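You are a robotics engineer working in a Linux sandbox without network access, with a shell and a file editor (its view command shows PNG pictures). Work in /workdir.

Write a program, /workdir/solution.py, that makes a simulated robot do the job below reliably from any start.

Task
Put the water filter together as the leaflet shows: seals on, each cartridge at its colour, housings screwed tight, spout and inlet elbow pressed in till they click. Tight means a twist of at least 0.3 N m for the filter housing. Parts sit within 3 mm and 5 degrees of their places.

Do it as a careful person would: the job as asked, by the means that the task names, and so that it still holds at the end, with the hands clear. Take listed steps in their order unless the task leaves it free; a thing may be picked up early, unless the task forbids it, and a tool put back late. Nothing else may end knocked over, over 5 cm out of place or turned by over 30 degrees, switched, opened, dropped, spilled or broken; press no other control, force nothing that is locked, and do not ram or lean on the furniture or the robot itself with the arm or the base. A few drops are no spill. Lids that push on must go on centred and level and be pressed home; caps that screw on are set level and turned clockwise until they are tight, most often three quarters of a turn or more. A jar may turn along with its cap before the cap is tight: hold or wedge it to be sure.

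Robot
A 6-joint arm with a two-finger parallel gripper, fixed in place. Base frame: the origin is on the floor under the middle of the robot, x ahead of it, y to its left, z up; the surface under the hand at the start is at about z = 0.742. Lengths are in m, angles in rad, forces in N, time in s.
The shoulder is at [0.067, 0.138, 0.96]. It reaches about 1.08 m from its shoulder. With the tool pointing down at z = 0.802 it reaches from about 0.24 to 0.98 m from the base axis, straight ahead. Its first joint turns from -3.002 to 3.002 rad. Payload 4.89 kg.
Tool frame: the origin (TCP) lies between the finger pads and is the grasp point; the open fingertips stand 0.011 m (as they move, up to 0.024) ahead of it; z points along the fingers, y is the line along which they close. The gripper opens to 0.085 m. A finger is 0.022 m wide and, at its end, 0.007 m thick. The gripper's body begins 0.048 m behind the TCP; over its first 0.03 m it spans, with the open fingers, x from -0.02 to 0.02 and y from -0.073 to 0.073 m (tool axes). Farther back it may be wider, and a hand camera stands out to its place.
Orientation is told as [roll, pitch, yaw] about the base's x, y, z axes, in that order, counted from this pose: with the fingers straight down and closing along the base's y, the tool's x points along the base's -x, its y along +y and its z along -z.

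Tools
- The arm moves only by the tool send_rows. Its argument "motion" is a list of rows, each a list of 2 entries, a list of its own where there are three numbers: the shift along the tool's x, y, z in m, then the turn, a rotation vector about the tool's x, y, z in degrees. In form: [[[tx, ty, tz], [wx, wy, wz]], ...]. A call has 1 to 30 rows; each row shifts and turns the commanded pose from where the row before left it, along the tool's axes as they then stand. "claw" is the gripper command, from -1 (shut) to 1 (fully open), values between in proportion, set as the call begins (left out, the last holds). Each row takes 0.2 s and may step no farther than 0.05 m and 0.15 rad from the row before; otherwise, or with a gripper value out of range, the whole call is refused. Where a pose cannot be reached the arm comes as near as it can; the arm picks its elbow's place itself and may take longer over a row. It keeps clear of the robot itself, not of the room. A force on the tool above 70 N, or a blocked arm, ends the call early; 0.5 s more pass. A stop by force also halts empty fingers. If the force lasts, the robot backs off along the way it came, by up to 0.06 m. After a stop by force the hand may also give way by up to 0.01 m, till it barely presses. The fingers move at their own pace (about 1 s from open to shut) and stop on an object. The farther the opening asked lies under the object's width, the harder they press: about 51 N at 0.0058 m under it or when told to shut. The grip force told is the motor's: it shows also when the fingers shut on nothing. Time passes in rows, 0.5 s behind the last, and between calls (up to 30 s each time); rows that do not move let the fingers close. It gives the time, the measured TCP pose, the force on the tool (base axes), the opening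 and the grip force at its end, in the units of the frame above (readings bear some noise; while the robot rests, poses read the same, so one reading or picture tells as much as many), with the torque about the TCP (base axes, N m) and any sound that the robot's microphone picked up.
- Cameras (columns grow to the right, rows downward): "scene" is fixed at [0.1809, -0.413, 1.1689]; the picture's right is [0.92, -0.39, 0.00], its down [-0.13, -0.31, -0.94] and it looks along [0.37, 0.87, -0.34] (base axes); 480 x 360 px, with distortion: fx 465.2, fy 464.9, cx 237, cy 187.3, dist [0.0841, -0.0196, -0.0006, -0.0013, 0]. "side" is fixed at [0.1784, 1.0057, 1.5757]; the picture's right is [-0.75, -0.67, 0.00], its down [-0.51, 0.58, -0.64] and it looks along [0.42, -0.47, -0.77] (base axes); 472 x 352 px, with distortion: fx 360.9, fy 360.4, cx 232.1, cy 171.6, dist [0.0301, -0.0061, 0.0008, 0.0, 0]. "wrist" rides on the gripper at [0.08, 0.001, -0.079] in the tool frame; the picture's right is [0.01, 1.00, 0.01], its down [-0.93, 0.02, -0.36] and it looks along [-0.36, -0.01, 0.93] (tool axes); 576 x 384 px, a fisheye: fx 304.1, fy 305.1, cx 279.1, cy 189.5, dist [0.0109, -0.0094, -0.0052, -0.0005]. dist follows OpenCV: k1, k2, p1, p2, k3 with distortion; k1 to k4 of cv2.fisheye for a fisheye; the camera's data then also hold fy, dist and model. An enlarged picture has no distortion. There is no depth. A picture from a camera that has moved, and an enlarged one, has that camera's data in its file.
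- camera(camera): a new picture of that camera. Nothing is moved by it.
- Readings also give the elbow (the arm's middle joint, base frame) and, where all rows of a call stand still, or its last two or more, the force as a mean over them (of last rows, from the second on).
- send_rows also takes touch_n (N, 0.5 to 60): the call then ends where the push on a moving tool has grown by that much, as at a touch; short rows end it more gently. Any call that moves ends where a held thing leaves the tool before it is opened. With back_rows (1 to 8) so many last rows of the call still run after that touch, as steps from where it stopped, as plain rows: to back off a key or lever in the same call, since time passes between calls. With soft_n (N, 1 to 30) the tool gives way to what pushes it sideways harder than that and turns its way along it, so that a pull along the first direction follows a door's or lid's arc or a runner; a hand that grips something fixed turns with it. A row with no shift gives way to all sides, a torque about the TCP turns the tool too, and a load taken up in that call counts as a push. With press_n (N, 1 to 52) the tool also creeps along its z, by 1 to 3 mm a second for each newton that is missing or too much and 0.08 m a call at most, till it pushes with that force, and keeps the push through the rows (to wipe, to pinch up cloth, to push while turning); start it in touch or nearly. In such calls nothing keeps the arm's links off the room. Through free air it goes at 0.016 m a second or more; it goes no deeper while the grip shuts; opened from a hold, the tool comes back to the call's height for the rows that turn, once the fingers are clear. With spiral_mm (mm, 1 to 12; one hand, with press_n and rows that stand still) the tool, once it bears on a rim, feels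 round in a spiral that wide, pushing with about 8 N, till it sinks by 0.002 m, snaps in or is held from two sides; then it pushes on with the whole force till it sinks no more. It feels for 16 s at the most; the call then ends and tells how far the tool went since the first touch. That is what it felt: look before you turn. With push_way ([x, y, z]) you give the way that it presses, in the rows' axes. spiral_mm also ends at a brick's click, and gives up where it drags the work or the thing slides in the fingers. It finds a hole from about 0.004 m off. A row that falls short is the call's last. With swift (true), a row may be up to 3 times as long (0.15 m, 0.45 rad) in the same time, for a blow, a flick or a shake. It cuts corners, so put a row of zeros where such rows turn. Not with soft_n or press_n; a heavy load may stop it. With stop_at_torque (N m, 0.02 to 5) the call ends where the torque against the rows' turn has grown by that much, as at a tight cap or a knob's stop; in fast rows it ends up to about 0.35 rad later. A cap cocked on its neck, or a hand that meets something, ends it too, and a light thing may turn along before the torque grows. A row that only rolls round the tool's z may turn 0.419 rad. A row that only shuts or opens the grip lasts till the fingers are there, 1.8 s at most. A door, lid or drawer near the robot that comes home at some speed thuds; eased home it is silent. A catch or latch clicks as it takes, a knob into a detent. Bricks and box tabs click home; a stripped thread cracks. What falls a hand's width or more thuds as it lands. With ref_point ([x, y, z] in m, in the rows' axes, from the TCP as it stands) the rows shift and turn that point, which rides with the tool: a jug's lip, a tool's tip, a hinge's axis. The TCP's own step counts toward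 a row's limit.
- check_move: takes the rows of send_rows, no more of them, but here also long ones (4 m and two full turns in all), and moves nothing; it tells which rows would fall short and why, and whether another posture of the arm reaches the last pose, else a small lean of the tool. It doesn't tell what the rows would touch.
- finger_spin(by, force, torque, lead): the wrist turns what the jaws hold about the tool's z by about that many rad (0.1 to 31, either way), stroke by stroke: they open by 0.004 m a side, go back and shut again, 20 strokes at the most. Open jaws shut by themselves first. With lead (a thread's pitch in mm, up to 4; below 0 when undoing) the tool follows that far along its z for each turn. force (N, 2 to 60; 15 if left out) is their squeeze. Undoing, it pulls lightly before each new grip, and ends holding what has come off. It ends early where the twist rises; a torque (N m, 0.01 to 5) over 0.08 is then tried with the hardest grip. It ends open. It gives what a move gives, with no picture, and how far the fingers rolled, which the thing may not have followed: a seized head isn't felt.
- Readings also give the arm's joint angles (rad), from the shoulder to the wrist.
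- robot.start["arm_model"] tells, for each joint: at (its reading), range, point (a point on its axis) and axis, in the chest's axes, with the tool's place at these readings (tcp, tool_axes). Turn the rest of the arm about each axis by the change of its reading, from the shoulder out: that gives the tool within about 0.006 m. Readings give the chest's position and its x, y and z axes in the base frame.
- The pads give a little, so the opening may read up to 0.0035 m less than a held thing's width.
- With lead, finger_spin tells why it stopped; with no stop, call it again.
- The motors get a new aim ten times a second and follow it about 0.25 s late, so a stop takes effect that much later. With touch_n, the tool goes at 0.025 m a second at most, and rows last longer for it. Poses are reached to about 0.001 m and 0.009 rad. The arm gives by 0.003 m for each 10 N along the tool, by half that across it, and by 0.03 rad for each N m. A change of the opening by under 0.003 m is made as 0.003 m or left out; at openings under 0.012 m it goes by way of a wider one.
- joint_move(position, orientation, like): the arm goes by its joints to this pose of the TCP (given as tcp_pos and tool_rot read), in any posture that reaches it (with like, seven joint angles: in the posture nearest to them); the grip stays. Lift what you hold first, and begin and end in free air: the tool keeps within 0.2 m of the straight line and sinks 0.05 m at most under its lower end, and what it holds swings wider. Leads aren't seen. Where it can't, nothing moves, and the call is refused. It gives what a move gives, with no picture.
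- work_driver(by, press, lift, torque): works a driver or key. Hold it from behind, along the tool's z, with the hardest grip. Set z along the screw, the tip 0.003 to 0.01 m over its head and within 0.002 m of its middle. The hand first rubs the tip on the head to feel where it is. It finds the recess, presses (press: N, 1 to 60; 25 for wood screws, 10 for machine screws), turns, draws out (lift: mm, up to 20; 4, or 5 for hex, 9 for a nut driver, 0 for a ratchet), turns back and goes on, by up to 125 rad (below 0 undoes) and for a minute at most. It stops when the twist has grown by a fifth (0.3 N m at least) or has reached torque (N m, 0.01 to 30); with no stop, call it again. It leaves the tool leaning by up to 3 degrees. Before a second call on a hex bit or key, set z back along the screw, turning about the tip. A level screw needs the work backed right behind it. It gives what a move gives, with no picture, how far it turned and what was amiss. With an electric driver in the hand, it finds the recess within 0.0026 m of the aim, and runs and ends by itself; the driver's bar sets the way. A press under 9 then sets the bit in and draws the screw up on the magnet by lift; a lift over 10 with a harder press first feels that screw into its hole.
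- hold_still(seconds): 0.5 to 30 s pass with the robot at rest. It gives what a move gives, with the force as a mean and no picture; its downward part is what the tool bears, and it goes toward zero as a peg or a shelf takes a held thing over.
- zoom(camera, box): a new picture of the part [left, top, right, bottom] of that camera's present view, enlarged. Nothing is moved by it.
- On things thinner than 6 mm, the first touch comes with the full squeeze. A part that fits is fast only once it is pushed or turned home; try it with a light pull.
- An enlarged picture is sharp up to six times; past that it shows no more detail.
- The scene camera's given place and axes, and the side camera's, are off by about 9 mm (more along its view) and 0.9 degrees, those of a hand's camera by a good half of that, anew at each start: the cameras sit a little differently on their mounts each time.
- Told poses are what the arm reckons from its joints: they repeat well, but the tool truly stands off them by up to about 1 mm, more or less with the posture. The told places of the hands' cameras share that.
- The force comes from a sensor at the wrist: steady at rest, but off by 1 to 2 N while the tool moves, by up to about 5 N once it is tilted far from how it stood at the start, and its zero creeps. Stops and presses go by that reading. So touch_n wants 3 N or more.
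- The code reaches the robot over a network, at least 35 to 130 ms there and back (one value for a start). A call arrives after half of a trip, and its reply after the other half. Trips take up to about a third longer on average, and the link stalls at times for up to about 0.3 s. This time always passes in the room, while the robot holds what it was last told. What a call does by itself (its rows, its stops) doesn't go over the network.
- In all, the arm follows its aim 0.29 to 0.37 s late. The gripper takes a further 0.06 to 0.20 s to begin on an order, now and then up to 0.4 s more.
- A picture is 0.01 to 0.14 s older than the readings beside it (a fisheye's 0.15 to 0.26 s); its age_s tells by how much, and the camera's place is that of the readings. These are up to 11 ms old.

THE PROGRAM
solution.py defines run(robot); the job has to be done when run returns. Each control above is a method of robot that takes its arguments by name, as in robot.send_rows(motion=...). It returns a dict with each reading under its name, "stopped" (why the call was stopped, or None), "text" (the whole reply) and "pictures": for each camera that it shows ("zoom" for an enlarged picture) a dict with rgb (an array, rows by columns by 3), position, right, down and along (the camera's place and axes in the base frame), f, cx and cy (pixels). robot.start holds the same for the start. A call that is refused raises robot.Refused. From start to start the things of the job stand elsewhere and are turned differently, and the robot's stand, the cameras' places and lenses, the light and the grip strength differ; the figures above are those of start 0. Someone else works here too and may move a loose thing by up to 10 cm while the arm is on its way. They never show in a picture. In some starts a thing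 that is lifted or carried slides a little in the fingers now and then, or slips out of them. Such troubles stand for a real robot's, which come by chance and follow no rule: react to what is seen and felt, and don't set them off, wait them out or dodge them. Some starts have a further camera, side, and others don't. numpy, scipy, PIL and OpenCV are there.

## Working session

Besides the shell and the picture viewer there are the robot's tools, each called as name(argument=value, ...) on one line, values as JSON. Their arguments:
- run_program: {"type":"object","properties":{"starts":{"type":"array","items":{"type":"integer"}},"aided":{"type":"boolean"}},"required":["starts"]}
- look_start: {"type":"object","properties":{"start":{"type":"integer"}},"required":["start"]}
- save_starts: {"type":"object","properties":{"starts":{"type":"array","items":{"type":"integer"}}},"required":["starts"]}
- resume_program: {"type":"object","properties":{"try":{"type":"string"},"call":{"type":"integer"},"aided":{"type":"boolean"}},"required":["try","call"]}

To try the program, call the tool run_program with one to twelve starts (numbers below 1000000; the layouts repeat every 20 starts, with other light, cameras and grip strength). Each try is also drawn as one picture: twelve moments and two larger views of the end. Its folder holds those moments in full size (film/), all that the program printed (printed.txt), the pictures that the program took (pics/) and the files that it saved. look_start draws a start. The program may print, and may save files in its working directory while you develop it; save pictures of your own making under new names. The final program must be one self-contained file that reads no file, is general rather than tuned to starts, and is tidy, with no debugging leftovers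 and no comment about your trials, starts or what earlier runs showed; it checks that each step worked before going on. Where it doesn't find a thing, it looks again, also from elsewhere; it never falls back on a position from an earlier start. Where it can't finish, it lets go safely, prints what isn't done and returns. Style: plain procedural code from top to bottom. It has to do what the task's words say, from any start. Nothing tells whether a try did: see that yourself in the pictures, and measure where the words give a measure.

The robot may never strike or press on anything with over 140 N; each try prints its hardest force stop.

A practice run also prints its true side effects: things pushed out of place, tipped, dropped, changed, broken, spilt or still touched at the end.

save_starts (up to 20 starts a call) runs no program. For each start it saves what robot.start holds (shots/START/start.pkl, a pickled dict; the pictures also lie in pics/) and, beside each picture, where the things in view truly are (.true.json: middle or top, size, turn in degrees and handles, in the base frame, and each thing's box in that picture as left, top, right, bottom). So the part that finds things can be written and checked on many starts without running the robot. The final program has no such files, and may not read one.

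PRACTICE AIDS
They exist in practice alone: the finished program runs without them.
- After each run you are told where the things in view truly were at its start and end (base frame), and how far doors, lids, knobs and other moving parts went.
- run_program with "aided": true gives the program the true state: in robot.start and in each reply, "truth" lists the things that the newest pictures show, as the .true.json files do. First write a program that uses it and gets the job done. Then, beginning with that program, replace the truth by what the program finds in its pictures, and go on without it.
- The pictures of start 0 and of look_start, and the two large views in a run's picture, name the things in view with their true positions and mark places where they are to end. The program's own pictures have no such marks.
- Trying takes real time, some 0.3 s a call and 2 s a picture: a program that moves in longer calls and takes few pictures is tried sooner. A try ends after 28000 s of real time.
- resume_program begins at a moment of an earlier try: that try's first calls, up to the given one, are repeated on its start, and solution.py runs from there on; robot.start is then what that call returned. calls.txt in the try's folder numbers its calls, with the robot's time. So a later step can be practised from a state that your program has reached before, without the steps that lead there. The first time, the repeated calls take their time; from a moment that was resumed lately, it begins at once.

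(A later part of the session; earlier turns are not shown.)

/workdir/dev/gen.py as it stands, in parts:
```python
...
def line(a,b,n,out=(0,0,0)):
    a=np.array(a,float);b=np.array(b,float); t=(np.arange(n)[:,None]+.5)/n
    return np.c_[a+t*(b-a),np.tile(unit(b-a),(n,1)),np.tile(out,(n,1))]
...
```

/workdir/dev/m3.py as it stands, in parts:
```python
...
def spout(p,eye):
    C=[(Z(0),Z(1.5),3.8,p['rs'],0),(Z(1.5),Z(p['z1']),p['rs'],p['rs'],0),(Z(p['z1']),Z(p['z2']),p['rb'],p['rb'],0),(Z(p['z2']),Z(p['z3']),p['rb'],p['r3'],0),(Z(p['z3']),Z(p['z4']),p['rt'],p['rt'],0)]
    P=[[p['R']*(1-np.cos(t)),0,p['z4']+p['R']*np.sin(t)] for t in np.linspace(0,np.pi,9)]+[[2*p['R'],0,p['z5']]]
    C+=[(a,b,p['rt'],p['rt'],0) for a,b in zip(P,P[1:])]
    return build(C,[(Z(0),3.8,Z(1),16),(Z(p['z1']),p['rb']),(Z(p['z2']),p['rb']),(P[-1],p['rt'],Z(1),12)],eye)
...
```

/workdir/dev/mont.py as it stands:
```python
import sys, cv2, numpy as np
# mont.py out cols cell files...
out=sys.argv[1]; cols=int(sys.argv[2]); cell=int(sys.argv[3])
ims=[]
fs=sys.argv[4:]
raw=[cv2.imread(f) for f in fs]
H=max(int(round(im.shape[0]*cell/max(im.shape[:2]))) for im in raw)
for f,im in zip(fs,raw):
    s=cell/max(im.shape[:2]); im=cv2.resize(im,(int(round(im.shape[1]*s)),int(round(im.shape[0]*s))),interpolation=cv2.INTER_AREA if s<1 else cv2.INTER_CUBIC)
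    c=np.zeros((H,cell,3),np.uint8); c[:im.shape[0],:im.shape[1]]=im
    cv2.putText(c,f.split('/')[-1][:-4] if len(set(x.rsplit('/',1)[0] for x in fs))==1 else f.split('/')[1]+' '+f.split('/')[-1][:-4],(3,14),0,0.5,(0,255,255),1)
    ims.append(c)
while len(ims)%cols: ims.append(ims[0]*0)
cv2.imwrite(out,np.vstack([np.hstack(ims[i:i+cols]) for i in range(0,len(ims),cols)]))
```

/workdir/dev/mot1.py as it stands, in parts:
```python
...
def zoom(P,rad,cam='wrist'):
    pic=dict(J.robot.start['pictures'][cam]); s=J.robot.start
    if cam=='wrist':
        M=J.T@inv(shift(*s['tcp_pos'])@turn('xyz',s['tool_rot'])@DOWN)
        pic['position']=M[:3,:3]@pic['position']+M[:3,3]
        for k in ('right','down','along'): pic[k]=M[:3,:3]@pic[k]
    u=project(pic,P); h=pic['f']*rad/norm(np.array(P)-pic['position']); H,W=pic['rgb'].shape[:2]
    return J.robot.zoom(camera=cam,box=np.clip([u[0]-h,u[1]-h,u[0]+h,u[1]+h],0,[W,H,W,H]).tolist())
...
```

View /workdir/pics/m.png

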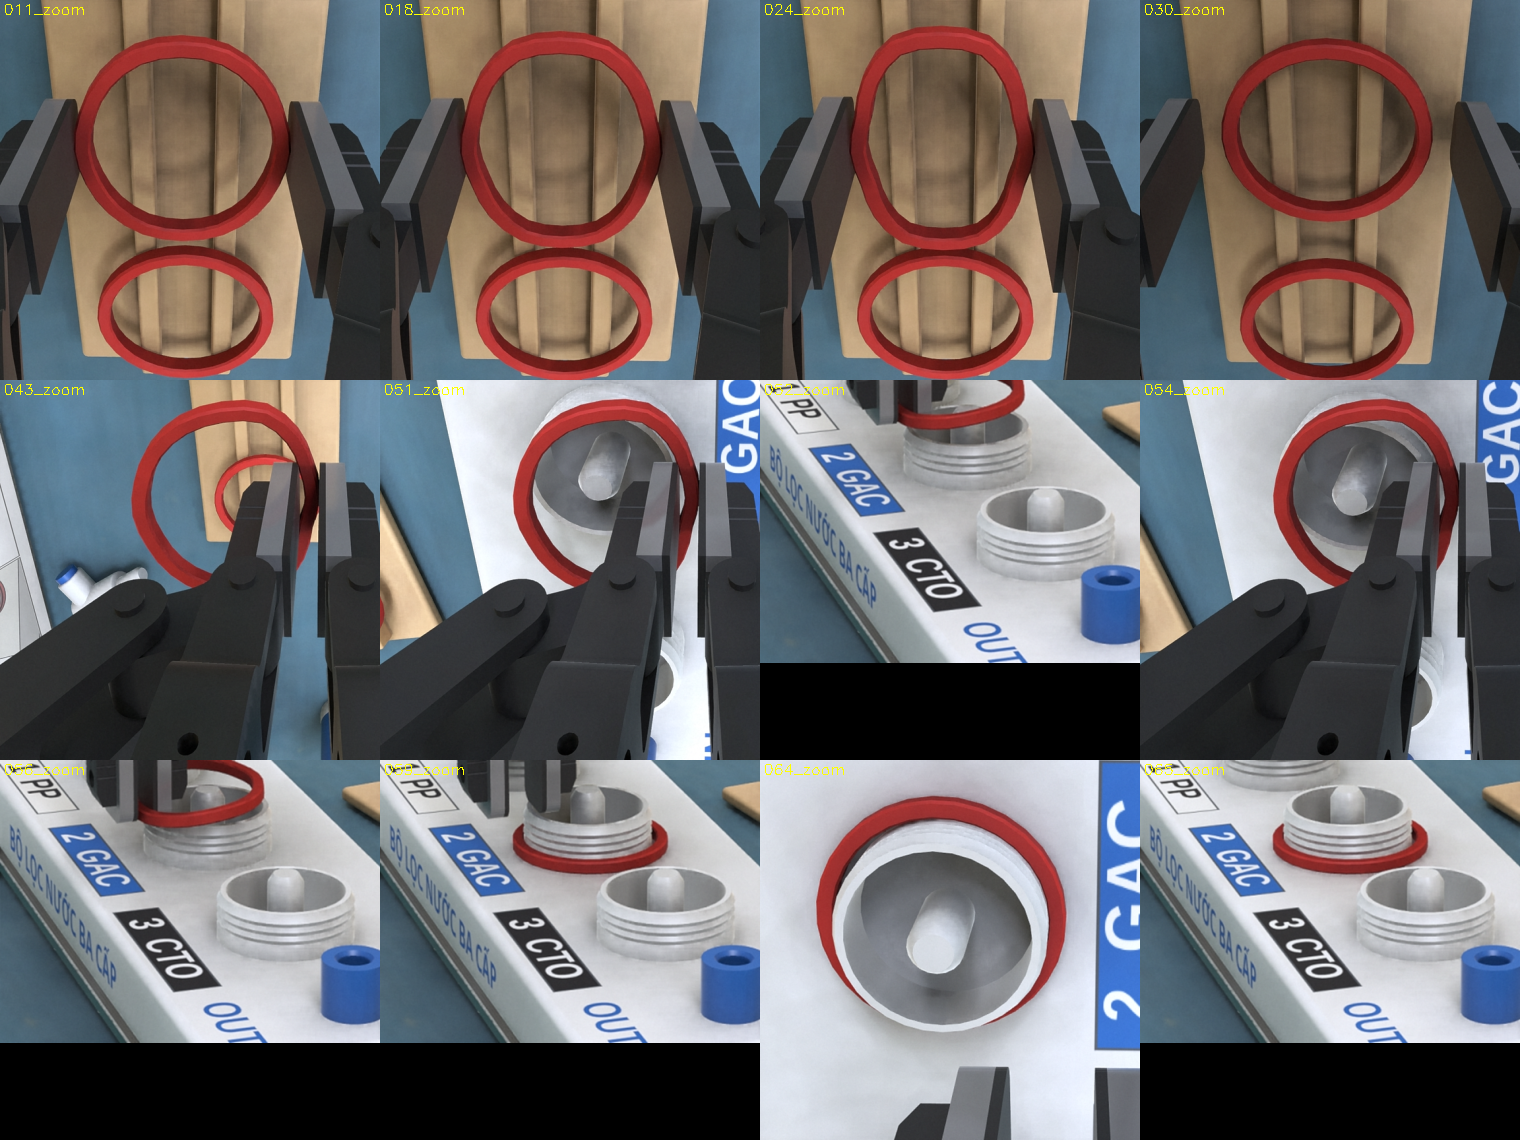

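```bash
cd /workdir
cat > src/10_head.py <<'E'
"""Assembles the three-stage water filter: seals, cartridges, housings, inlet elbow, spout."""
from types import SimpleNamespace

import cv2
import numpy as np
from numpy.linalg import inv, norm
from scipy import ndimage
from scipy.spatial import cKDTree
from scipy.spatial.transform import Rotation

MM = 0.001
DEG = np.pi / 180
FULL_OPENING = 0.085
FINGERS_DOWN = np.diag([-1.0, 1.0, -1.0, 1.0])


# ---------------------------------------------------------------- poses

def shift(x=0.0, y=0.0, z=0.0):
    pose = np.eye(4)
    pose[:3, 3] = x, y, z
    return pose


def turn(axis, angle):
    i, j = {"x": (1, 2), "y": (2, 0), "z": (0, 1)}[axis]
    pose = np.eye(4)
    pose[i, i] = pose[j, j] = np.cos(angle)
    pose[j, i], pose[i, j] = np.sin(angle), -np.sin(angle)
    return pose


def twist(vector):
    pose = np.eye(4)
    pose[:3, :3] = Rotation.from_rotvec(vector).as_matrix()
    return pose


def rotation_vector(pose):
    return Rotation.from_matrix(pose[:3, :3]).as_rotvec()


def apply(pose, points):
    return np.asarray(points, float) @ pose[:3, :3].T + pose[:3, 3]


def unit(vectors):
    return vectors / (norm(vectors, axis=-1, keepdims=True) + 1e-12)


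def above(pose, height):
    return shift(z=height) @ pose


def heading(vector):
    return np.arctan2(vector[1], vector[0])


def wrapped(angle):
    return (angle + np.pi) % (2 * np.pi) - np.pi


def tilt_of(pose):
    """Angle between a pose's z and the vertical."""
    return np.arccos(np.clip(pose[2, 2], -1, 1))


def between(start, goal, share):
    step = inv(start) @ goal
    return start @ shift(*(share * step[:3, 3])) @ twist(share * rotation_vector(step))


# ---------------------------------------------------------------- shapes of the parts
# Sizes are in mm for a kit of nominal size; the kit's true size is measured on its base.
# A part is a list of cones. Its z runs up from the end that goes onto the base, and the
# elbow's arm and the spout's neck point along its x.

def cone(start, end, radius, end_radius=None, bore=0.0, rims=(0, 1)):
    """Ends are points, or heights on the z axis; rims tells which ends show an edge."""
    ends = [np.array([0, 0, e] if np.isscalar(e) else e, float) for e in (start, end)]
    return SimpleNamespace(ends=ends, radii=(radius, end_radius or radius), bore=bore, rims=rims,
                           axis=unit(ends[1] - ends[0]), length=norm(ends[1] - ends[0]))


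NECK_X = (-85.0, 0.0, 85.0)
PORT_X = {"elbow": -149.9, "spout": 149.9}
PLATE_HALF = (175.0, 53.0)
PLATE_HEIGHT = 36.0
NECK_HEIGHT = 16.0
SPIGOT_HEIGHT = 22.0
PORT_HEIGHT = 18.0
STEM_LENGTH = 16.0
COLOURS = ("white", "blue", "black")

STEM = [cone(0, 1.5, 3.75, 5, rims=(0,)), cone(1.5, STEM_LENGTH, 5, rims=())]
BEND = [(26 - 26 * np.cos(a), 0, 117 + 26 * np.sin(a)) for a in np.linspace(0, np.pi, 9)]
TUBE = [(0, 0, 58)] + BEND + [(52, 0, 105)]
SHAPES = {
    "seal": [cone(0, 3.5, 27.5, bore=23.5)],
    "cartridge": [cone(0, 96, 18, bore=6.4)],
    "housing": [cone(0, 18, 27.1), cone(18, 98, 26, rims=()), cone(98, 104.5, 26, 22.4, rims=(1,))],
    "elbow": STEM + [cone(16, 48.3, 8.8), cone(48.3, 50, 8.8, 7, rims=()),
                     cone((0, 0, 40), (21.9, 0, 40), 7.4, rims=(1,)),
                     cone((21.9, 0, 40), (26, 0, 40), 5.9, rims=(1,))],
    "spout": STEM + [cone(16, 52, 11), cone(52, 58, 11, 5, rims=())]
    + [cone(a, b, 4.4, rims=(1,) if b == TUBE[-1] else ()) for a, b in zip(TUBE, TUBE[1:])],
    "base": [cone((x, 0, 0), (x, 0, NECK_HEIGHT), 22.5, bore=19.6) for x in NECK_X]
    + [cone((x, 0, 0), (x, 0, SPIGOT_HEIGHT), 6) for x in NECK_X]
    + [cone((x, 0, 0), (x, 0, PORT_HEIGHT), 10.15) for x in PORT_X.values()],
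}


def spokes(axis, count):
    """Unit vectors spread evenly round an axis."""
    first = unit(np.cross(axis, [0.01, 1.0, 0.02]))
    angles = np.arange(count)[:, None] * 2 * np.pi / count
    return np.cos(angles) * first + np.sin(angles) * np.cross(axis, first)


def lattice(low, high, spacing):
    """Points that fill a box, its corners included."""
    ticks = [np.linspace(a, b, int(np.ceil(abs(b - a) / spacing - 1e-6)) + 1) for a, b in zip(low, high)]
    return np.stack(np.meshgrid(*ticks, indexing="ij"), -1).reshape(-1, len(low))


def skin(cones, spacing=3.5):
    """Points on the surface of a shape."""
    points = []
    for c in cones:
        rings = [(t, c.radii[0] + t * (c.radii[1] - c.radii[0]))
                 for t in np.linspace(0, 1, int(c.length / spacing) + 2)]
        rings += [(t, r) for t in c.rims for r in np.arange(c.bore, c.radii[t] - 1, spacing)]
        points += [c.ends[0] + t * c.length * c.axis + r * spokes(c.axis, int(2 * np.pi * r / spacing) + 1)
                   for t, r in rings]
    return np.vstack(points)


SKINS = {kind: skin(cones) for kind, cones in SHAPES.items()}
SKINS["base"] = np.vstack([SKINS["base"], lattice((-177, -56, -PLATE_HEIGHT), (177, 56, 0), 6)])


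def on_part(job, pose, points):
    """Where points of a shape lie when the part has this pose."""
    return apply(pose, np.asarray(points, float) * job.mm)


E
cat > src/20_arm.py <<'E'
# ---------------------------------------------------------------- the arm and the room it needs

def arm_geometry(start):
    """Link lengths and joint ranges, from the robot's own model."""
    model = start["arm_model"]
    used = [0, 1, 3, 4, 5, 6]
    point, axis = np.array(model["point"])[used], np.array(model["axis"])[used]
    limits = np.array(model["range"])[used] + [0.08, -0.08]
    limits[2, 0] = 0.3                      # short of a straight elbow
    limits[4] = 0.4, np.pi - 0.4            # short of a singular wrist
    return SimpleNamespace(
        shoulder=point[0] + start["chest position"], limits=limits,
        upper=norm(np.cross(point[2] - point[1], axis[1])), fore=norm(np.cross(point[3] - point[2], axis[1])),
        offset=(point[4] - point[0]) @ axis[1], wrist=abs((point[5] - point[4]) @ axis[4]),
        hand=(model["tcp"] - point[4]) @ axis[5])


def joints_for(arm, pose):
    """Joint angles for a tool pose, elbow up; None where it is out of reach."""
    centre = pose[:3, 3] - arm.hand * pose[:3, 2] - arm.shoulder
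    radius = np.hypot(centre[0], centre[1])
    if radius < 0.27:
        return None
    pan = heading(centre) - np.arcsin(arm.offset / radius)
    m = turn("z", -pan) @ pose @ FINGERS_DOWN
    pitch, lean, roll = np.arctan2(m[0, 2], m[2, 2]), np.arcsin(m[1, 2]), -np.arctan2(m[1, 0], m[1, 1])
    out = np.sqrt(radius ** 2 - arm.offset ** 2) - arm.wrist * np.cos(pitch)
    up = centre[2] + arm.wrist * np.sin(pitch)
    cosine = (out ** 2 + up ** 2 - arm.upper ** 2 - arm.fore ** 2) / (2 * arm.upper * arm.fore)
    if abs(cosine) > 1:
        return None
    elbow = np.arccos(cosine)
    lift = np.arctan2(out, up) - np.arctan2(arm.fore * np.sin(elbow), arm.upper + arm.fore * cosine)
    joints = np.array([pan, lift, elbow, lift + elbow - pitch, np.pi / 2 + lean, roll])
    return joints if np.all((joints > arm.limits[:, 0]) & (joints < arm.limits[:, 1])) else None


def link_poses(arm, joints):
    """Poses of the elbow, of the forearm's end and of the tool."""
    elbow = shift(*arm.shoulder) @ turn("z", joints[0]) @ turn("y", joints[1]) @ shift(z=arm.upper)
    wrist = elbow @ turn("y", joints[2]) @ shift(z=arm.fore) @ turn("y", -joints[3])
    tool = (wrist @ shift(arm.wrist, arm.offset) @ turn("x", np.pi / 2 - joints[4]) @ turn("z", -joints[5])
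            @ FINGERS_DOWN @ shift(z=arm.hand))
    return elbow, wrist, tool


def fingertip(opening):
    """How far the fingertips stand ahead of the TCP."""
    return np.sqrt(0.057 ** 2 - (opening / 2 - 0.0055) ** 2) - 0.0325


def balls(low, high, margin=0.0):
    """Balls (x, y, z, radius) that fill a box."""
    low, high = np.array(low, float), np.array(high, float)
    radius = (high - low).min() / 2
    centres = lattice(low + radius, high - radius, 1.2 * radius)
    return np.c_[centres, np.full(len(centres), radius + margin)]


def hand_balls(job, opening, load=None, grasp=None):
    """Balls round the hand in the tool's axes, with the thing that it holds by that grasp."""
    y, z = opening / 2 / MM, fingertip(opening) / MM
    finger = np.vstack([balls((-11, y, z - 38), (11, y + 7.5, z)),
                        np.c_[lattice((-10.5, y + 0.5, z - 0.5), (10.5, y + 7, z - 0.5), 7), np.full(8, 0.5)],
                        balls((-8, y + 6.5, z - 43), (8, y + 14.5, z - 5.5)),
                        balls((-14, y - 1, z - 58), (14, y + 33.5, z - 40), 1.5),
                        balls((-19, y / 2 + 28, -78), (19, y / 2 + 52, z - 54), 2),
                        balls((-19, 40, -98), (19, y / 4 + 63, -66), 3)])
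    body = np.vstack([balls((-19, -40, -100), (19, 40, -48), 2), balls((-62, -16, -128), (-36, 16, -82), 7),
                      balls((-40, -40, -305), (40, 40, -92), 10),
                      [[*(job.camera[:3, 3] / MM + [4, 0, -10]), 26], [55, 0, -108, 18]]])
    spheres = np.vstack([finger, finger * [1, -1, 1, 1], body]) * MM
    if load is None:
        return spheres
    points = on_part(job, inv(grasp), SKINS[load.kind][::5])
    return np.vstack([spheres, np.c_[points, np.zeros(len(points))]])


def obstacles(job, *ignored):
    """Points on everything that stands on the table."""
    clouds = [on_part(job, thing.pose, SKINS[thing.kind]) for thing in job.things
              if thing.pose is not None and not any(thing is other for other in (job.load, *ignored))]
    return cKDTree(np.vstack(clouds + [job.clutter]), balanced_tree=False, compact_nodes=False)


def clearance(job, tree, pose, hand, floor=0.0):
    """Least gap between robot and room at a tool pose, counted up to 2 cm; -1 where out of reach.

    The gap to the table counts as larger by floor, since the table's height is well known.
    """
    joints = joints_for(job.arm, pose)
    if joints is None:
        return -1.0
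    elbow, wrist, _ = link_poses(job.arm, joints)
    links = np.vstack([np.linspace(elbow[:3, 3], wrist[:3, 3], 9),
                       apply(wrist, [[0, -0.025, 0], [0, 0.05, 0], [0, 0.1, 0], [-0.025, job.arm.offset, 0],
                                     [0.04, job.arm.offset, 0]])])
    in_hand = apply(pose, hand[:, :3])
    centres, radii = np.vstack([in_hand, links]), np.r_[hand[:, 3], np.full(len(links), 0.06)]
    to_walls = job.walls[:, 2] - in_hand[:, :2] @ job.walls[:, :2].T - hand[:, 3:]
    gap = min((centres[:, 2] - radii).min() - job.table + floor, to_walls.min(initial=0.02))
    for group in (radii < 0.012, radii >= 0.012):
        if gap > -0.01:
            distance = tree.query(centres[group], distance_upper_bound=radii[group].max() + 0.02)[0]
            gap = min(gap, (distance - radii[group]).min())
    return gap


def line_clearance(job, tree, start, goal, hand, floor=0.0, steps=4):
    gap = 1.0
    for share in np.linspace(1, 0, steps + 1) ** 0.5:
        gap = min(gap, clearance(job, tree, between(start, goal, share), hand, floor))
        if gap < -0.005:
            break
    return gap


# ---------------------------------------------------------------- moving

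def note(job, reading):
    job.reading = reading
    roll, pitch, yaw = reading["tool_rot"]
    job.tool = shift(*reading["tcp_pos"]) @ turn("z", yaw) @ turn("y", pitch) @ turn("x", roll) @ FINGERS_DOWN
    job.joints = np.delete(reading["joint angles"], 2)
    return reading


def follow(job, poses, opening=None, **options):
    """Takes the tool through the poses, one a row. A stop that was not asked for is a mishap."""
    if opening is not None:
        options["claw"] = float(np.clip(2 * opening / FULL_OPENING - 1, -1, 1))
    steps = [inv(a) @ b for a, b in zip([job.tool] + poses, poses)]
    rows = [[step[:3, 3].tolist(), (rotation_vector(step) / DEG).tolist()] for step in steps]
    for first in range(0, len(rows), 30):
        stopped = note(job, job.robot.send_rows(motion=rows[first:first + 30], **options))["stopped"]
        if stopped and options.keys() <= {"claw"}:
            raise RuntimeError(stopped)
        if stopped:
            break
    return job.reading


def slide(job, goal, step=0.02, turn_step=0.1, rest=0, **options):
    """Moves the tool along a straight line."""
    way = inv(job.tool) @ goal
    count = int(max(norm(way[:3, 3]) / step, norm(rotation_vector(way)) / turn_step)) + 1
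    poses = [between(job.tool, goal, (i + 1) / count) for i in range(count)]
    return follow(job, poses + [goal] * rest, **options)


def settle(job, goal):
    """Moves to a pose along a straight line and takes out what error remains."""
    for _ in range(3):
        error = inv(job.tool) @ goal
        if norm(error[:3, 3]) < 0.7 * MM and norm(rotation_vector(error)) < 0.012:
            break
        slide(job, goal)


def travel(job, goal, opening=None):
    """Moves through free air by the joints, arching as high as the things on the table demand."""
    last = joints_for(job.arm, goal)
    if last is None:
        raise RuntimeError("a pose is out of reach")
    tree = obstacles(job)
    hand = hand_balls(job, max(opening or 0, job.reading["opening"]), job.load, job.grasp)
    routes = []
    for level in (0.0, 0.15, 0.21, 0.27, 0.33, 0.4):
        corners = [job.joints, last]
        for pose, joints in ((job.tool, job.joints), (goal, last)):
            lever = norm((link_poses(job.arm, joints)[1][:3, 3] - job.arm.shoulder)[:2])
            rise = max(job.table + level - pose[2, 3], 0)
            raised = joints_for(job.arm, above(pose, rise))
            corners.insert(-1, joints - np.array([0, 1, 0, 1, 0, 0]) * min(rise / lever, 0.6)
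                           if raised is None else raised)
        route = [job.tool]
        for a, b in zip(corners, corners[1:]):
            fine = [link_poses(job.arm, q)[2] for q in np.linspace(a, b, int(np.abs(b - a).sum() / 0.012) + 1)]
            for pose in fine[1:]:
                step = inv(route[-1]) @ pose
                if pose is fine[-1] or norm(step[:3, 3]) > 0.032 or np.trace(step) < 2 + 2 * np.cos(0.125):
                    route.append(pose)
        route = route[1:] + [goal]
        gaps = [clearance(job, tree, pose, hand) for pose in route]
        routes.append((min(gap for gap in gaps if gap > -1), route))
        if routes[-1][0] >= min(0.015, gaps[-1]):
            break
    gap, route = max(routes, key=lambda entry: entry[0])
    if gap < -0.004:
        raise RuntimeError("there is no free way for the arm")
    follow(job, route, opening)


def set_fingers(job, opening):
    return follow(job, [job.tool] * 3, opening)["opening"]


def pause(job, seconds=0.5):
    return note(job, job.robot.hold_still(seconds=seconds))


E
cat > dev/exp_head.py <<'E'
def say(job,tag):
    r=job.reading; extra=[l for l in r['text'].split('\n') if not l.startswith(('clock','tcp_pos','tool_rot','ft_force','wrist_t','opening','finger_f','joint','elbow','chest','stops so','mean force'))]
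    print(tag,np.round(np.array(r['tcp_pos'])*1000,1),r['ft_force'],r['wrist_torque'],r['opening'],'|'.join(extra).split('; the commanded')[0])
def project0(pic,P):
    q=(np.array(P)-pic['position'])@np.array([pic['right'],pic['down'],pic['along']]).T
    if pic.get('model')=='fisheye':
        r=np.hypot(*q[:2]); xy=q[:2]*np.arctan2(r,q[2])/r
    else: xy=q[:2]/q[2]
    return xy*pic['f']+[pic['cx'],pic['cy']]
def zoom0(job,P,rad,cam='wrist'):
    pic=dict(job.robot.start['pictures'][cam])
    if cam=='wrist':
        M=job.tool@job.camera; pic['right'],pic['down'],pic['along'],pic['position']=M[:3].T
    u=project0(pic,P); h=pic['f']*rad/norm(np.array(P)-pic['position']); H,W=pic['rgb'].shape[:2]
    return job.robot.zoom(camera=cam,box=np.clip([u[0]-h,u[1]-h,u[0]+h,u[1]+h],0,[W,H,W,H]).tolist())
def mkjob(robot):
    job=SimpleNamespace(robot=robot,arm=arm_geometry(robot.start),mm=MM,table=.742,things=[],clutter=np.zeros((1,3)),walls=np.zeros((0,3)),load=None,grasp=None)
    note(job,robot.start); w=robot.start['pictures']['wrist']; C=np.eye(4); C[:3]=np.c_[w['right'],w['down'],w['along'],w['position']]; job.camera=inv(job.tool)@C
    return job
BASE=shift(.57165,.52258,.778)@turn('z',np.radians(-95.11))
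def lying(p,az): return shift(*p)@turn('z',az)@turn('y',np.pi/2)@turn('z',np.pi)   # x up
def gr(h,beta,az=0,flip=0): return shift(z=h)@turn('z',az)@turn('y',beta)@turn('x',np.pi)@turn('z',flip*np.pi)
E
cat src/10_head.py src/20_arm.py dev/exp_head.py > solution.py; cat >> solution.py <<'E'
def run(robot):
    job=mkjob(robot); T=lambda k,p:(job.things.append(SimpleNamespace(kind=k,pose=p)),job.things[-1])[1]
    T('base',BASE); cart=T('cartridge',shift(.424,.643,.742)); T('cartridge',shift(.444,.793,.742)); hs=T('housing',lying((.49503,.26269,.7694),np.arctan2(-.742,.671)))
    G=shift(.72128,.52644,.755+fingertip(.0))@turn('z',94*DEG)@FINGERS_DOWN@shift(0,.0245,0)
    travel(job,above(G,.05),.02); settle(job,G); set_fingers(job,0); say(job,'wall'); slide(job,above(G,.1))
    P=BASE@shift(0,0,fingertip(.0)-.0025)@turn('z',np.pi)@FINGERS_DOWN@shift(0,.0245,0)
    travel(job,above(P,.05)); settle(job,above(P,.021)); zoom0(job,BASE[:3,3],.05,'scene'); set_fingers(job,.012); slide(job,above(P,.05))
    P=BASE@shift(0,0,fingertip(.049))@turn('z',np.pi)@FINGERS_DOWN
    slide(job,above(P,.04),opening=.049); settle(job,above(P,.02)); slide(job,above(P,-.002),touch_n=3); say(job,'touch seal')
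    slide(job,job.tool,rest=10,press_n=30); say(job,'press seal'); slide(job,above(P,.06))
    g=gr(.084,0,np.pi+1); G=cart.pose@g
    travel(job,above(G,.06),.06); settle(job,G); set_fingers(job,0); say(job,'cart'); job.load,job.grasp=cart,g; slide(job,above(G,.1))
    P=BASE@turn('z',np.pi-1)@g
    travel(job,above(P,.05)); zoom0(job,(job.tool@shift(z=.03))[:3,3],.06); settle(job,above(P,.026)); slide(job,above(P,-.004),touch_n=4); say(job,'cart touch (862)')
    slide(job,job.tool,rest=10,press_n=25); say(job,'press'); slide(job,job.tool,rest=6,press_n=2); say(job,'ease')
    set_fingers(job,.06); job.load=None; cart.pose=BASE; slide(job,above(P,.08))
    g=gr(.075,45*DEG)@shift(z=-.003); G=hs.pose@g
    print(joints_for(job.arm,G),clearance(job,obstacles(job,hs),G,hand_balls(job,.075)))
    travel(job,G@shift(z=-.08),.075); settle(job,G); set_fingers(job,0); say(job,'housing'); job.load,job.grasp=hs,g; slide(job,above(G,.1))
    zoom0(job,(job.tool@inv(g)@shift(z=.03))[:3,3],.06)
    c=[(clearance(job,obstacles(job),above(BASE,.016)@turn('z',a)@g,hand_balls(job,.07))+clearance(job,obstacles(job),above(BASE,.12)@turn('z',a)@g,hand_balls(job,.07))-.001*abs(a+2),a) for a in np.arange(-3,3.2,.5)]; print(np.round(c,3).tolist())
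    P=BASE@turn('z',max(c)[1])@g
    travel(job,above(P,.12)); settle(job,above(P,.10)); zoom0(job,(job.tool@inv(g))[:3,3],.05); settle(job,above(P,.025)); zoom0(job,BASE[:3,3]+[0,0,.02],.05,'scene')
    slide(job,above(P,.0),touch_n=4); say(job,f'touch {P[2,3]}'); set_fingers(job,.075); job.load=None; hs.pose=above(BASE,.014); slide(job,job.tool@shift(z=-.06)); zoom0(job,BASE[:3,3]+[0,0,.02],.05,'scene')
    G=BASE@shift(z=.014+.095)@turn('z',95*DEG+.6+2.7)@FINGERS_DOWN
    travel(job,above(G,.06),.066); settle(job,G); set_fingers(job,0); say(job,'regrip'); print(job.joints)
    slide(job,job.tool,rest=5,press_n=8); say(job,'press')
    for i in range(8):
        r=slide(job,job.tool@turn('z',.7),press_n=8,stop_at_torque=.45); say(job,f'turn {job.joints[5]}')
        if r['stopped']: break
    zoom0(job,BASE[:3,3]+[0,0,.02],.05,'scene')
E
```

```text
(no output)
```

run_program(starts=[0], aided=true)

```text
start 0: the program crashed; ended at 26 s after 19 calls; force stops 0; side effects: the hand isn't clear of lf base; picture: runs/009_start0/film.png
truly, at the start (base frame, m): filter base middle [0.572, 0.523, 0.771], turned -95.0 degrees; housing seal middle [0.716, 0.601, 0.76], turned -86.0 degrees; white filter cartridge middle [0.424, 0.643, 0.79], turned 133.0 degrees; housing seal middle [0.721, 0.527, 0.76], turned -86.0 degrees; blue filter cartridge middle [0.656, 0.789, 0.79], turned 106.0 degrees; housing seal middle [0.727, 0.453, 0.76], turned -86.0 degrees; black filter cartridge middle [0.444, 0.793, 0.79], turned -148.0 degrees; filter housing middle [0.53, 0.224, 0.77], turned -73.0 degrees; filter housing middle [0.721, 0.165, 0.77], turned 101.0 degrees; filter housing middle [0.776, 0.351, 0.77], turned 17.0 degrees; filter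 spout middle [0.566, 0.072, 0.76], turned -130.0 degrees; inlet elbow middle [0.813, 0.673, 0.751], turned 128.0 degrees; spout holder middle [0.587, 0.068, 0.758], turned 96.0 degrees
truly, at the end (base frame, m): filter base middle [0.572, 0.523, 0.771], turned -95.0 degrees; housing seal middle [0.716, 0.601, 0.76], turned -86.0 degrees; white filter cartridge middle [0.424, 0.643, 0.79], turned 133.0 degrees; housing seal middle [0.572, 0.523, 0.781], turned -94.0 degrees; blue filter cartridge middle [0.656, 0.789, 0.79], turned 106.0 degrees; housing seal middle [0.727, 0.453, 0.76], turned -86.0 degrees; black filter cartridge middle [0.444, 0.793, 0.79], turned -148.0 degrees; filter housing middle [0.53, 0.224, 0.77], turned -73.0 degrees; filter housing middle [0.721, 0.165, 0.77], turned 101.0 degrees; filter housing middle [0.776, 0.351, 0.77], turned 17.0 degrees; filter spout middle [0.566, 0.072, 0.76], turned -130.0 degrees; inlet elbow middle [0.813, 0.673, 0.751], turned 128.0 degrees; seal holder middle [0.721, 0.527, 0.75], turned -86.0 degrees; elbow holder middle [0.755, 0.786, 0.758], turned 95.0 degrees; leaflet middle [0.95, 0.565, 0.867], turned -87.0 degrees
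wall [695.5 525.6 775.9] [-1.1, 0.4, 1.8] [-0.03, 0.03, 0.01] 0.006 
touch seal [572.2 521.7 803.8] [-0.3, -0.6, 0.1] [0.08, -0.03, 0.02] 0.0489 stopped in row 2: the force on the tool changed by as much as was asked
press seal [572.5 521.7 803.2] [-4.0, -6.7, 30.5] [-0.03, 0.33, 0.07] 0.0507 
Traceback (most recent call last):
  File "solution.py", line 379, in run
    slide(job,job.tool,rest=10,press_n=30); say(job,'press seal'); slide(job,above(P,.06))
                                                                   ~~~~~^^^^^^^^^^^^^^^^^^
  File "solution.py", line 294, in slide
    return follow(job, poses + [goal] * rest, **options)
  File "solution.py", line 283, in follow
    raise RuntimeError(stopped)
RuntimeError: stopped in row 3: the held thing left the tool; the commanded pose is now the measured one
```

```bash
cd /workdir; python3 dev/mont.py pics/m.png 4 380 runs/009_start0/pics/*zoom.png
```

```text
(no output)
```

View /workdir/pics/m.png

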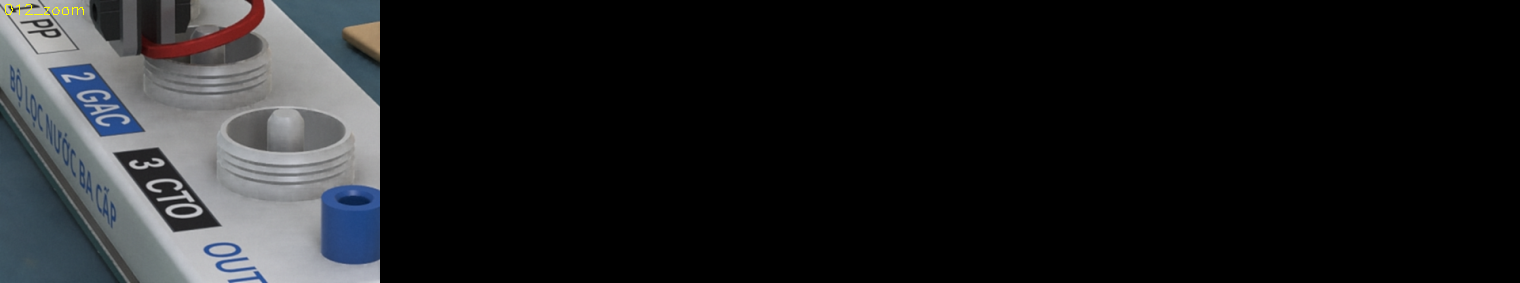

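```bash
cd /workdir; python3 - <<'E'
s=open('src/20_arm.py').read()
old=s[s.index("    steps = [inv(a) @ b"):s.index("def slide(")]
new='''    while poses:
        steps = [inv(a) @ b for a, b in zip([job.tool] + poses, poses[:30])]
        rows = [[step[:3, 3].tolist(), (rotation_vector(step) / DEG).tolist()] for step in steps]
        stopped = note(job, job.robot.send_rows(motion=rows, **options))["stopped"]
        if not stopped:
            poses = poses[30:]
        elif "left the tool" in stopped and job.load is None:
            poses = poses[np.argmin([norm(pose - job.tool) for pose in poses[:30]]):]
        elif "left the tool" in stopped or options.keys() <= {"claw"}:
            raise RuntimeError(stopped.split(";")[0])
        else:
            break
    return job.reading


'''
open('src/20_arm.py','w').write(s.replace(old,new))
t=open('solution.py').read(); open('solution.py','w').write(t.replace(old,new))
E
```

```text
(no output)
```

run_program(starts=[0], aided=true)

```text
start 0: the program ran to its end; ended at 103 s after 64 calls; force stops 0; side effects: lf housing0 is still touched; picture: runs/010_start0/film.png
truly, at the start (base frame, m): filter base middle [0.572, 0.523, 0.771], turned -95.0 degrees; housing seal middle [0.716, 0.601, 0.76], turned -86.0 degrees; white filter cartridge middle [0.424, 0.643, 0.79], turned 133.0 degrees; housing seal middle [0.721, 0.527, 0.76], turned -86.0 degrees; blue filter cartridge middle [0.656, 0.789, 0.79], turned 106.0 degrees; housing seal middle [0.727, 0.453, 0.76], turned -86.0 degrees; black filter cartridge middle [0.444, 0.793, 0.79], turned -148.0 degrees; filter housing middle [0.53, 0.224, 0.77], turned -73.0 degrees; filter housing middle [0.721, 0.165, 0.77], turned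 101.0 degrees; filter housing middle [0.776, 0.351, 0.77], turned 17.0 degrees; filter spout middle [0.566, 0.072, 0.76], turned -130.0 degrees; inlet elbow middle [0.813, 0.673, 0.751], turned 128.0 degrees; spout holder middle [0.587, 0.068, 0.758], turned 96.0 degrees
truly, at the end (base frame, m): filter base middle [0.572, 0.523, 0.771], turned -95.0 degrees; housing seal middle [0.716, 0.601, 0.76], turned -86.0 degrees; white filter cartridge middle [0.572, 0.523, 0.826], turned 160.0 degrees; housing seal middle [0.571, 0.523, 0.781], turned -96.0 degrees; blue filter cartridge middle [0.656, 0.789, 0.79], turned 106.0 degrees; housing seal middle [0.727, 0.453, 0.76], turned -86.0 degrees; black filter cartridge middle [0.444, 0.793, 0.79], turned -148.0 degrees; filter housing middle [0.572, 0.523, 0.841], turned -170.0 degrees; filter housing middle [0.721, 0.165, 0.77], turned 101.0 degrees; filter housing middle [0.776, 0.351, 0.77], turned 17.0 degrees; filter spout middle [0.566, 0.072, 0.76], turned -130.0 degrees; inlet elbow middle [0.813, 0.673, 0.751], turned 128.0 degrees; seal holder middle [0.721, 0.527, 0.75], turned -86.0 degrees; elbow holder middle [0.755, 0.786, 0.758], turned 95.0 degrees; leaflet middle [0.95, 0.565, 0.867], turned -87.0 degrees
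wall [698.4 526.  781.3] [3.5, -0.9, 10.8] [0.07, -0.13, -0.03] 0.006 
touch seal [571.7 523.  803.9] [-0.7, -0.3, 1.3] [0.0, -0.07, 0.02] 0.0489 stopped in row 2: the force on the tool changed by as much as was asked
press seal [572.3 523.2 803. ] [-3.7, -6.2, 28.7] [-0.12, 0.31, 0.05] 0.0507 
cart [423.7 642.9 826.1] [-0.1, 0.3, 0.2] [-0.03, 0.01, 0.01] 0.0348 
cart touch (862) [572.2 523.3 872.7] [0.6, 0.6, -3.1] [0.01, -0.04, 0.0] 0.0348 stopped in row 2: the force on the tool changed by as much as was asked
press [572.1 523.  862.2] [-6.1, -5.2, 25.6] [-0.06, 0.21, 0.02] 0.0348 
ease [572.  523.  862.2] [-0.3, -0.3, 0.8] [0.06, 0.0, 0.03] 0.0348 
[-0.09287257  0.64565696  1.78635846  1.79712986  1.07217194  0.57581395] 0.011577062759941081
housing [546.1 205.1 772. ] [-0.5, 0.9, -0.3] [-0.03, -0.04, -0.04] 0.0543 
[[0.036, -3.0], [0.037, -2.5], [0.037, -2.0], [0.037, -1.5], [0.036, -1.0], [0.036, -0.5], [0.035, 0.0], [0.035, 0.5], [0.034, 1.0], [0.034, 1.5], [-2.004, 2.0], [-2.005, 2.5], [-2.005, 3.0]]
touch 0.8551213203435597 [569.7 523.9 867.8] [-1.2, -1.8, 0.3] [0.14, -0.16, 0.29] 0.0543 stopped in row 2: the force on the tool changed by as much as was asked
regrip [571.8 522.5 887.3] [2.0, -1.2, 0.1] [-0.01, -0.07, 0.02] 0.054 
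[ 0.611  0.67   1.332  1.995  1.569 -2.681]
press [571.8 522.5 887.3] [-0.5, -5.2, 7.7] [-0.04, 0.06, 0.03] 0.054 
turn -1.984 [571.8 522.5 887. ] [1.3, -2.1, 7.6] [-0.02, 0.03, 0.06] 0.054 
turn -1.285 [571.7 522.8 886.4] [1.2, -2.2, 7.7] [0.16, -0.09, 0.05] 0.054 
turn -0.585 [571.8 522.8 886.1] [0.7, -1.9, 7.3] [0.17, -0.13, 0.06] 0.054 
turn 0.113 [571.8 522.7 885.7] [1.3, -1.7, 7.8] [-0.1, -0.19, 0.06] 0.054 
turn 0.817 [571.8 522.6 885.3] [1.1, -1.5, 7.3] [-0.13, -0.22, 0.04] 0.054 
turn 1.52 [571.9 522.5 885.1] [0.8, -1.2, 7.8] [-0.19, -0.22, 0.06] 0.054 
turn 2.218 [571.9 522.6 884.8] [-0.8, -4.5, 7.6] [-0.14, -0.21, 0.06] 0.054 
turn 2.92 [571.7 522.6 884.5] [0.1, -4.6, 7.8] [-0.01, 0.08, 0.06] 0.054
```

```bash
cd /workdir; f=(runs/010_start0/pics/*zoom.png); python3 dev/mont.py pics/m.png 3 420 ${f[@]:1}
```

```text
(no output)
```

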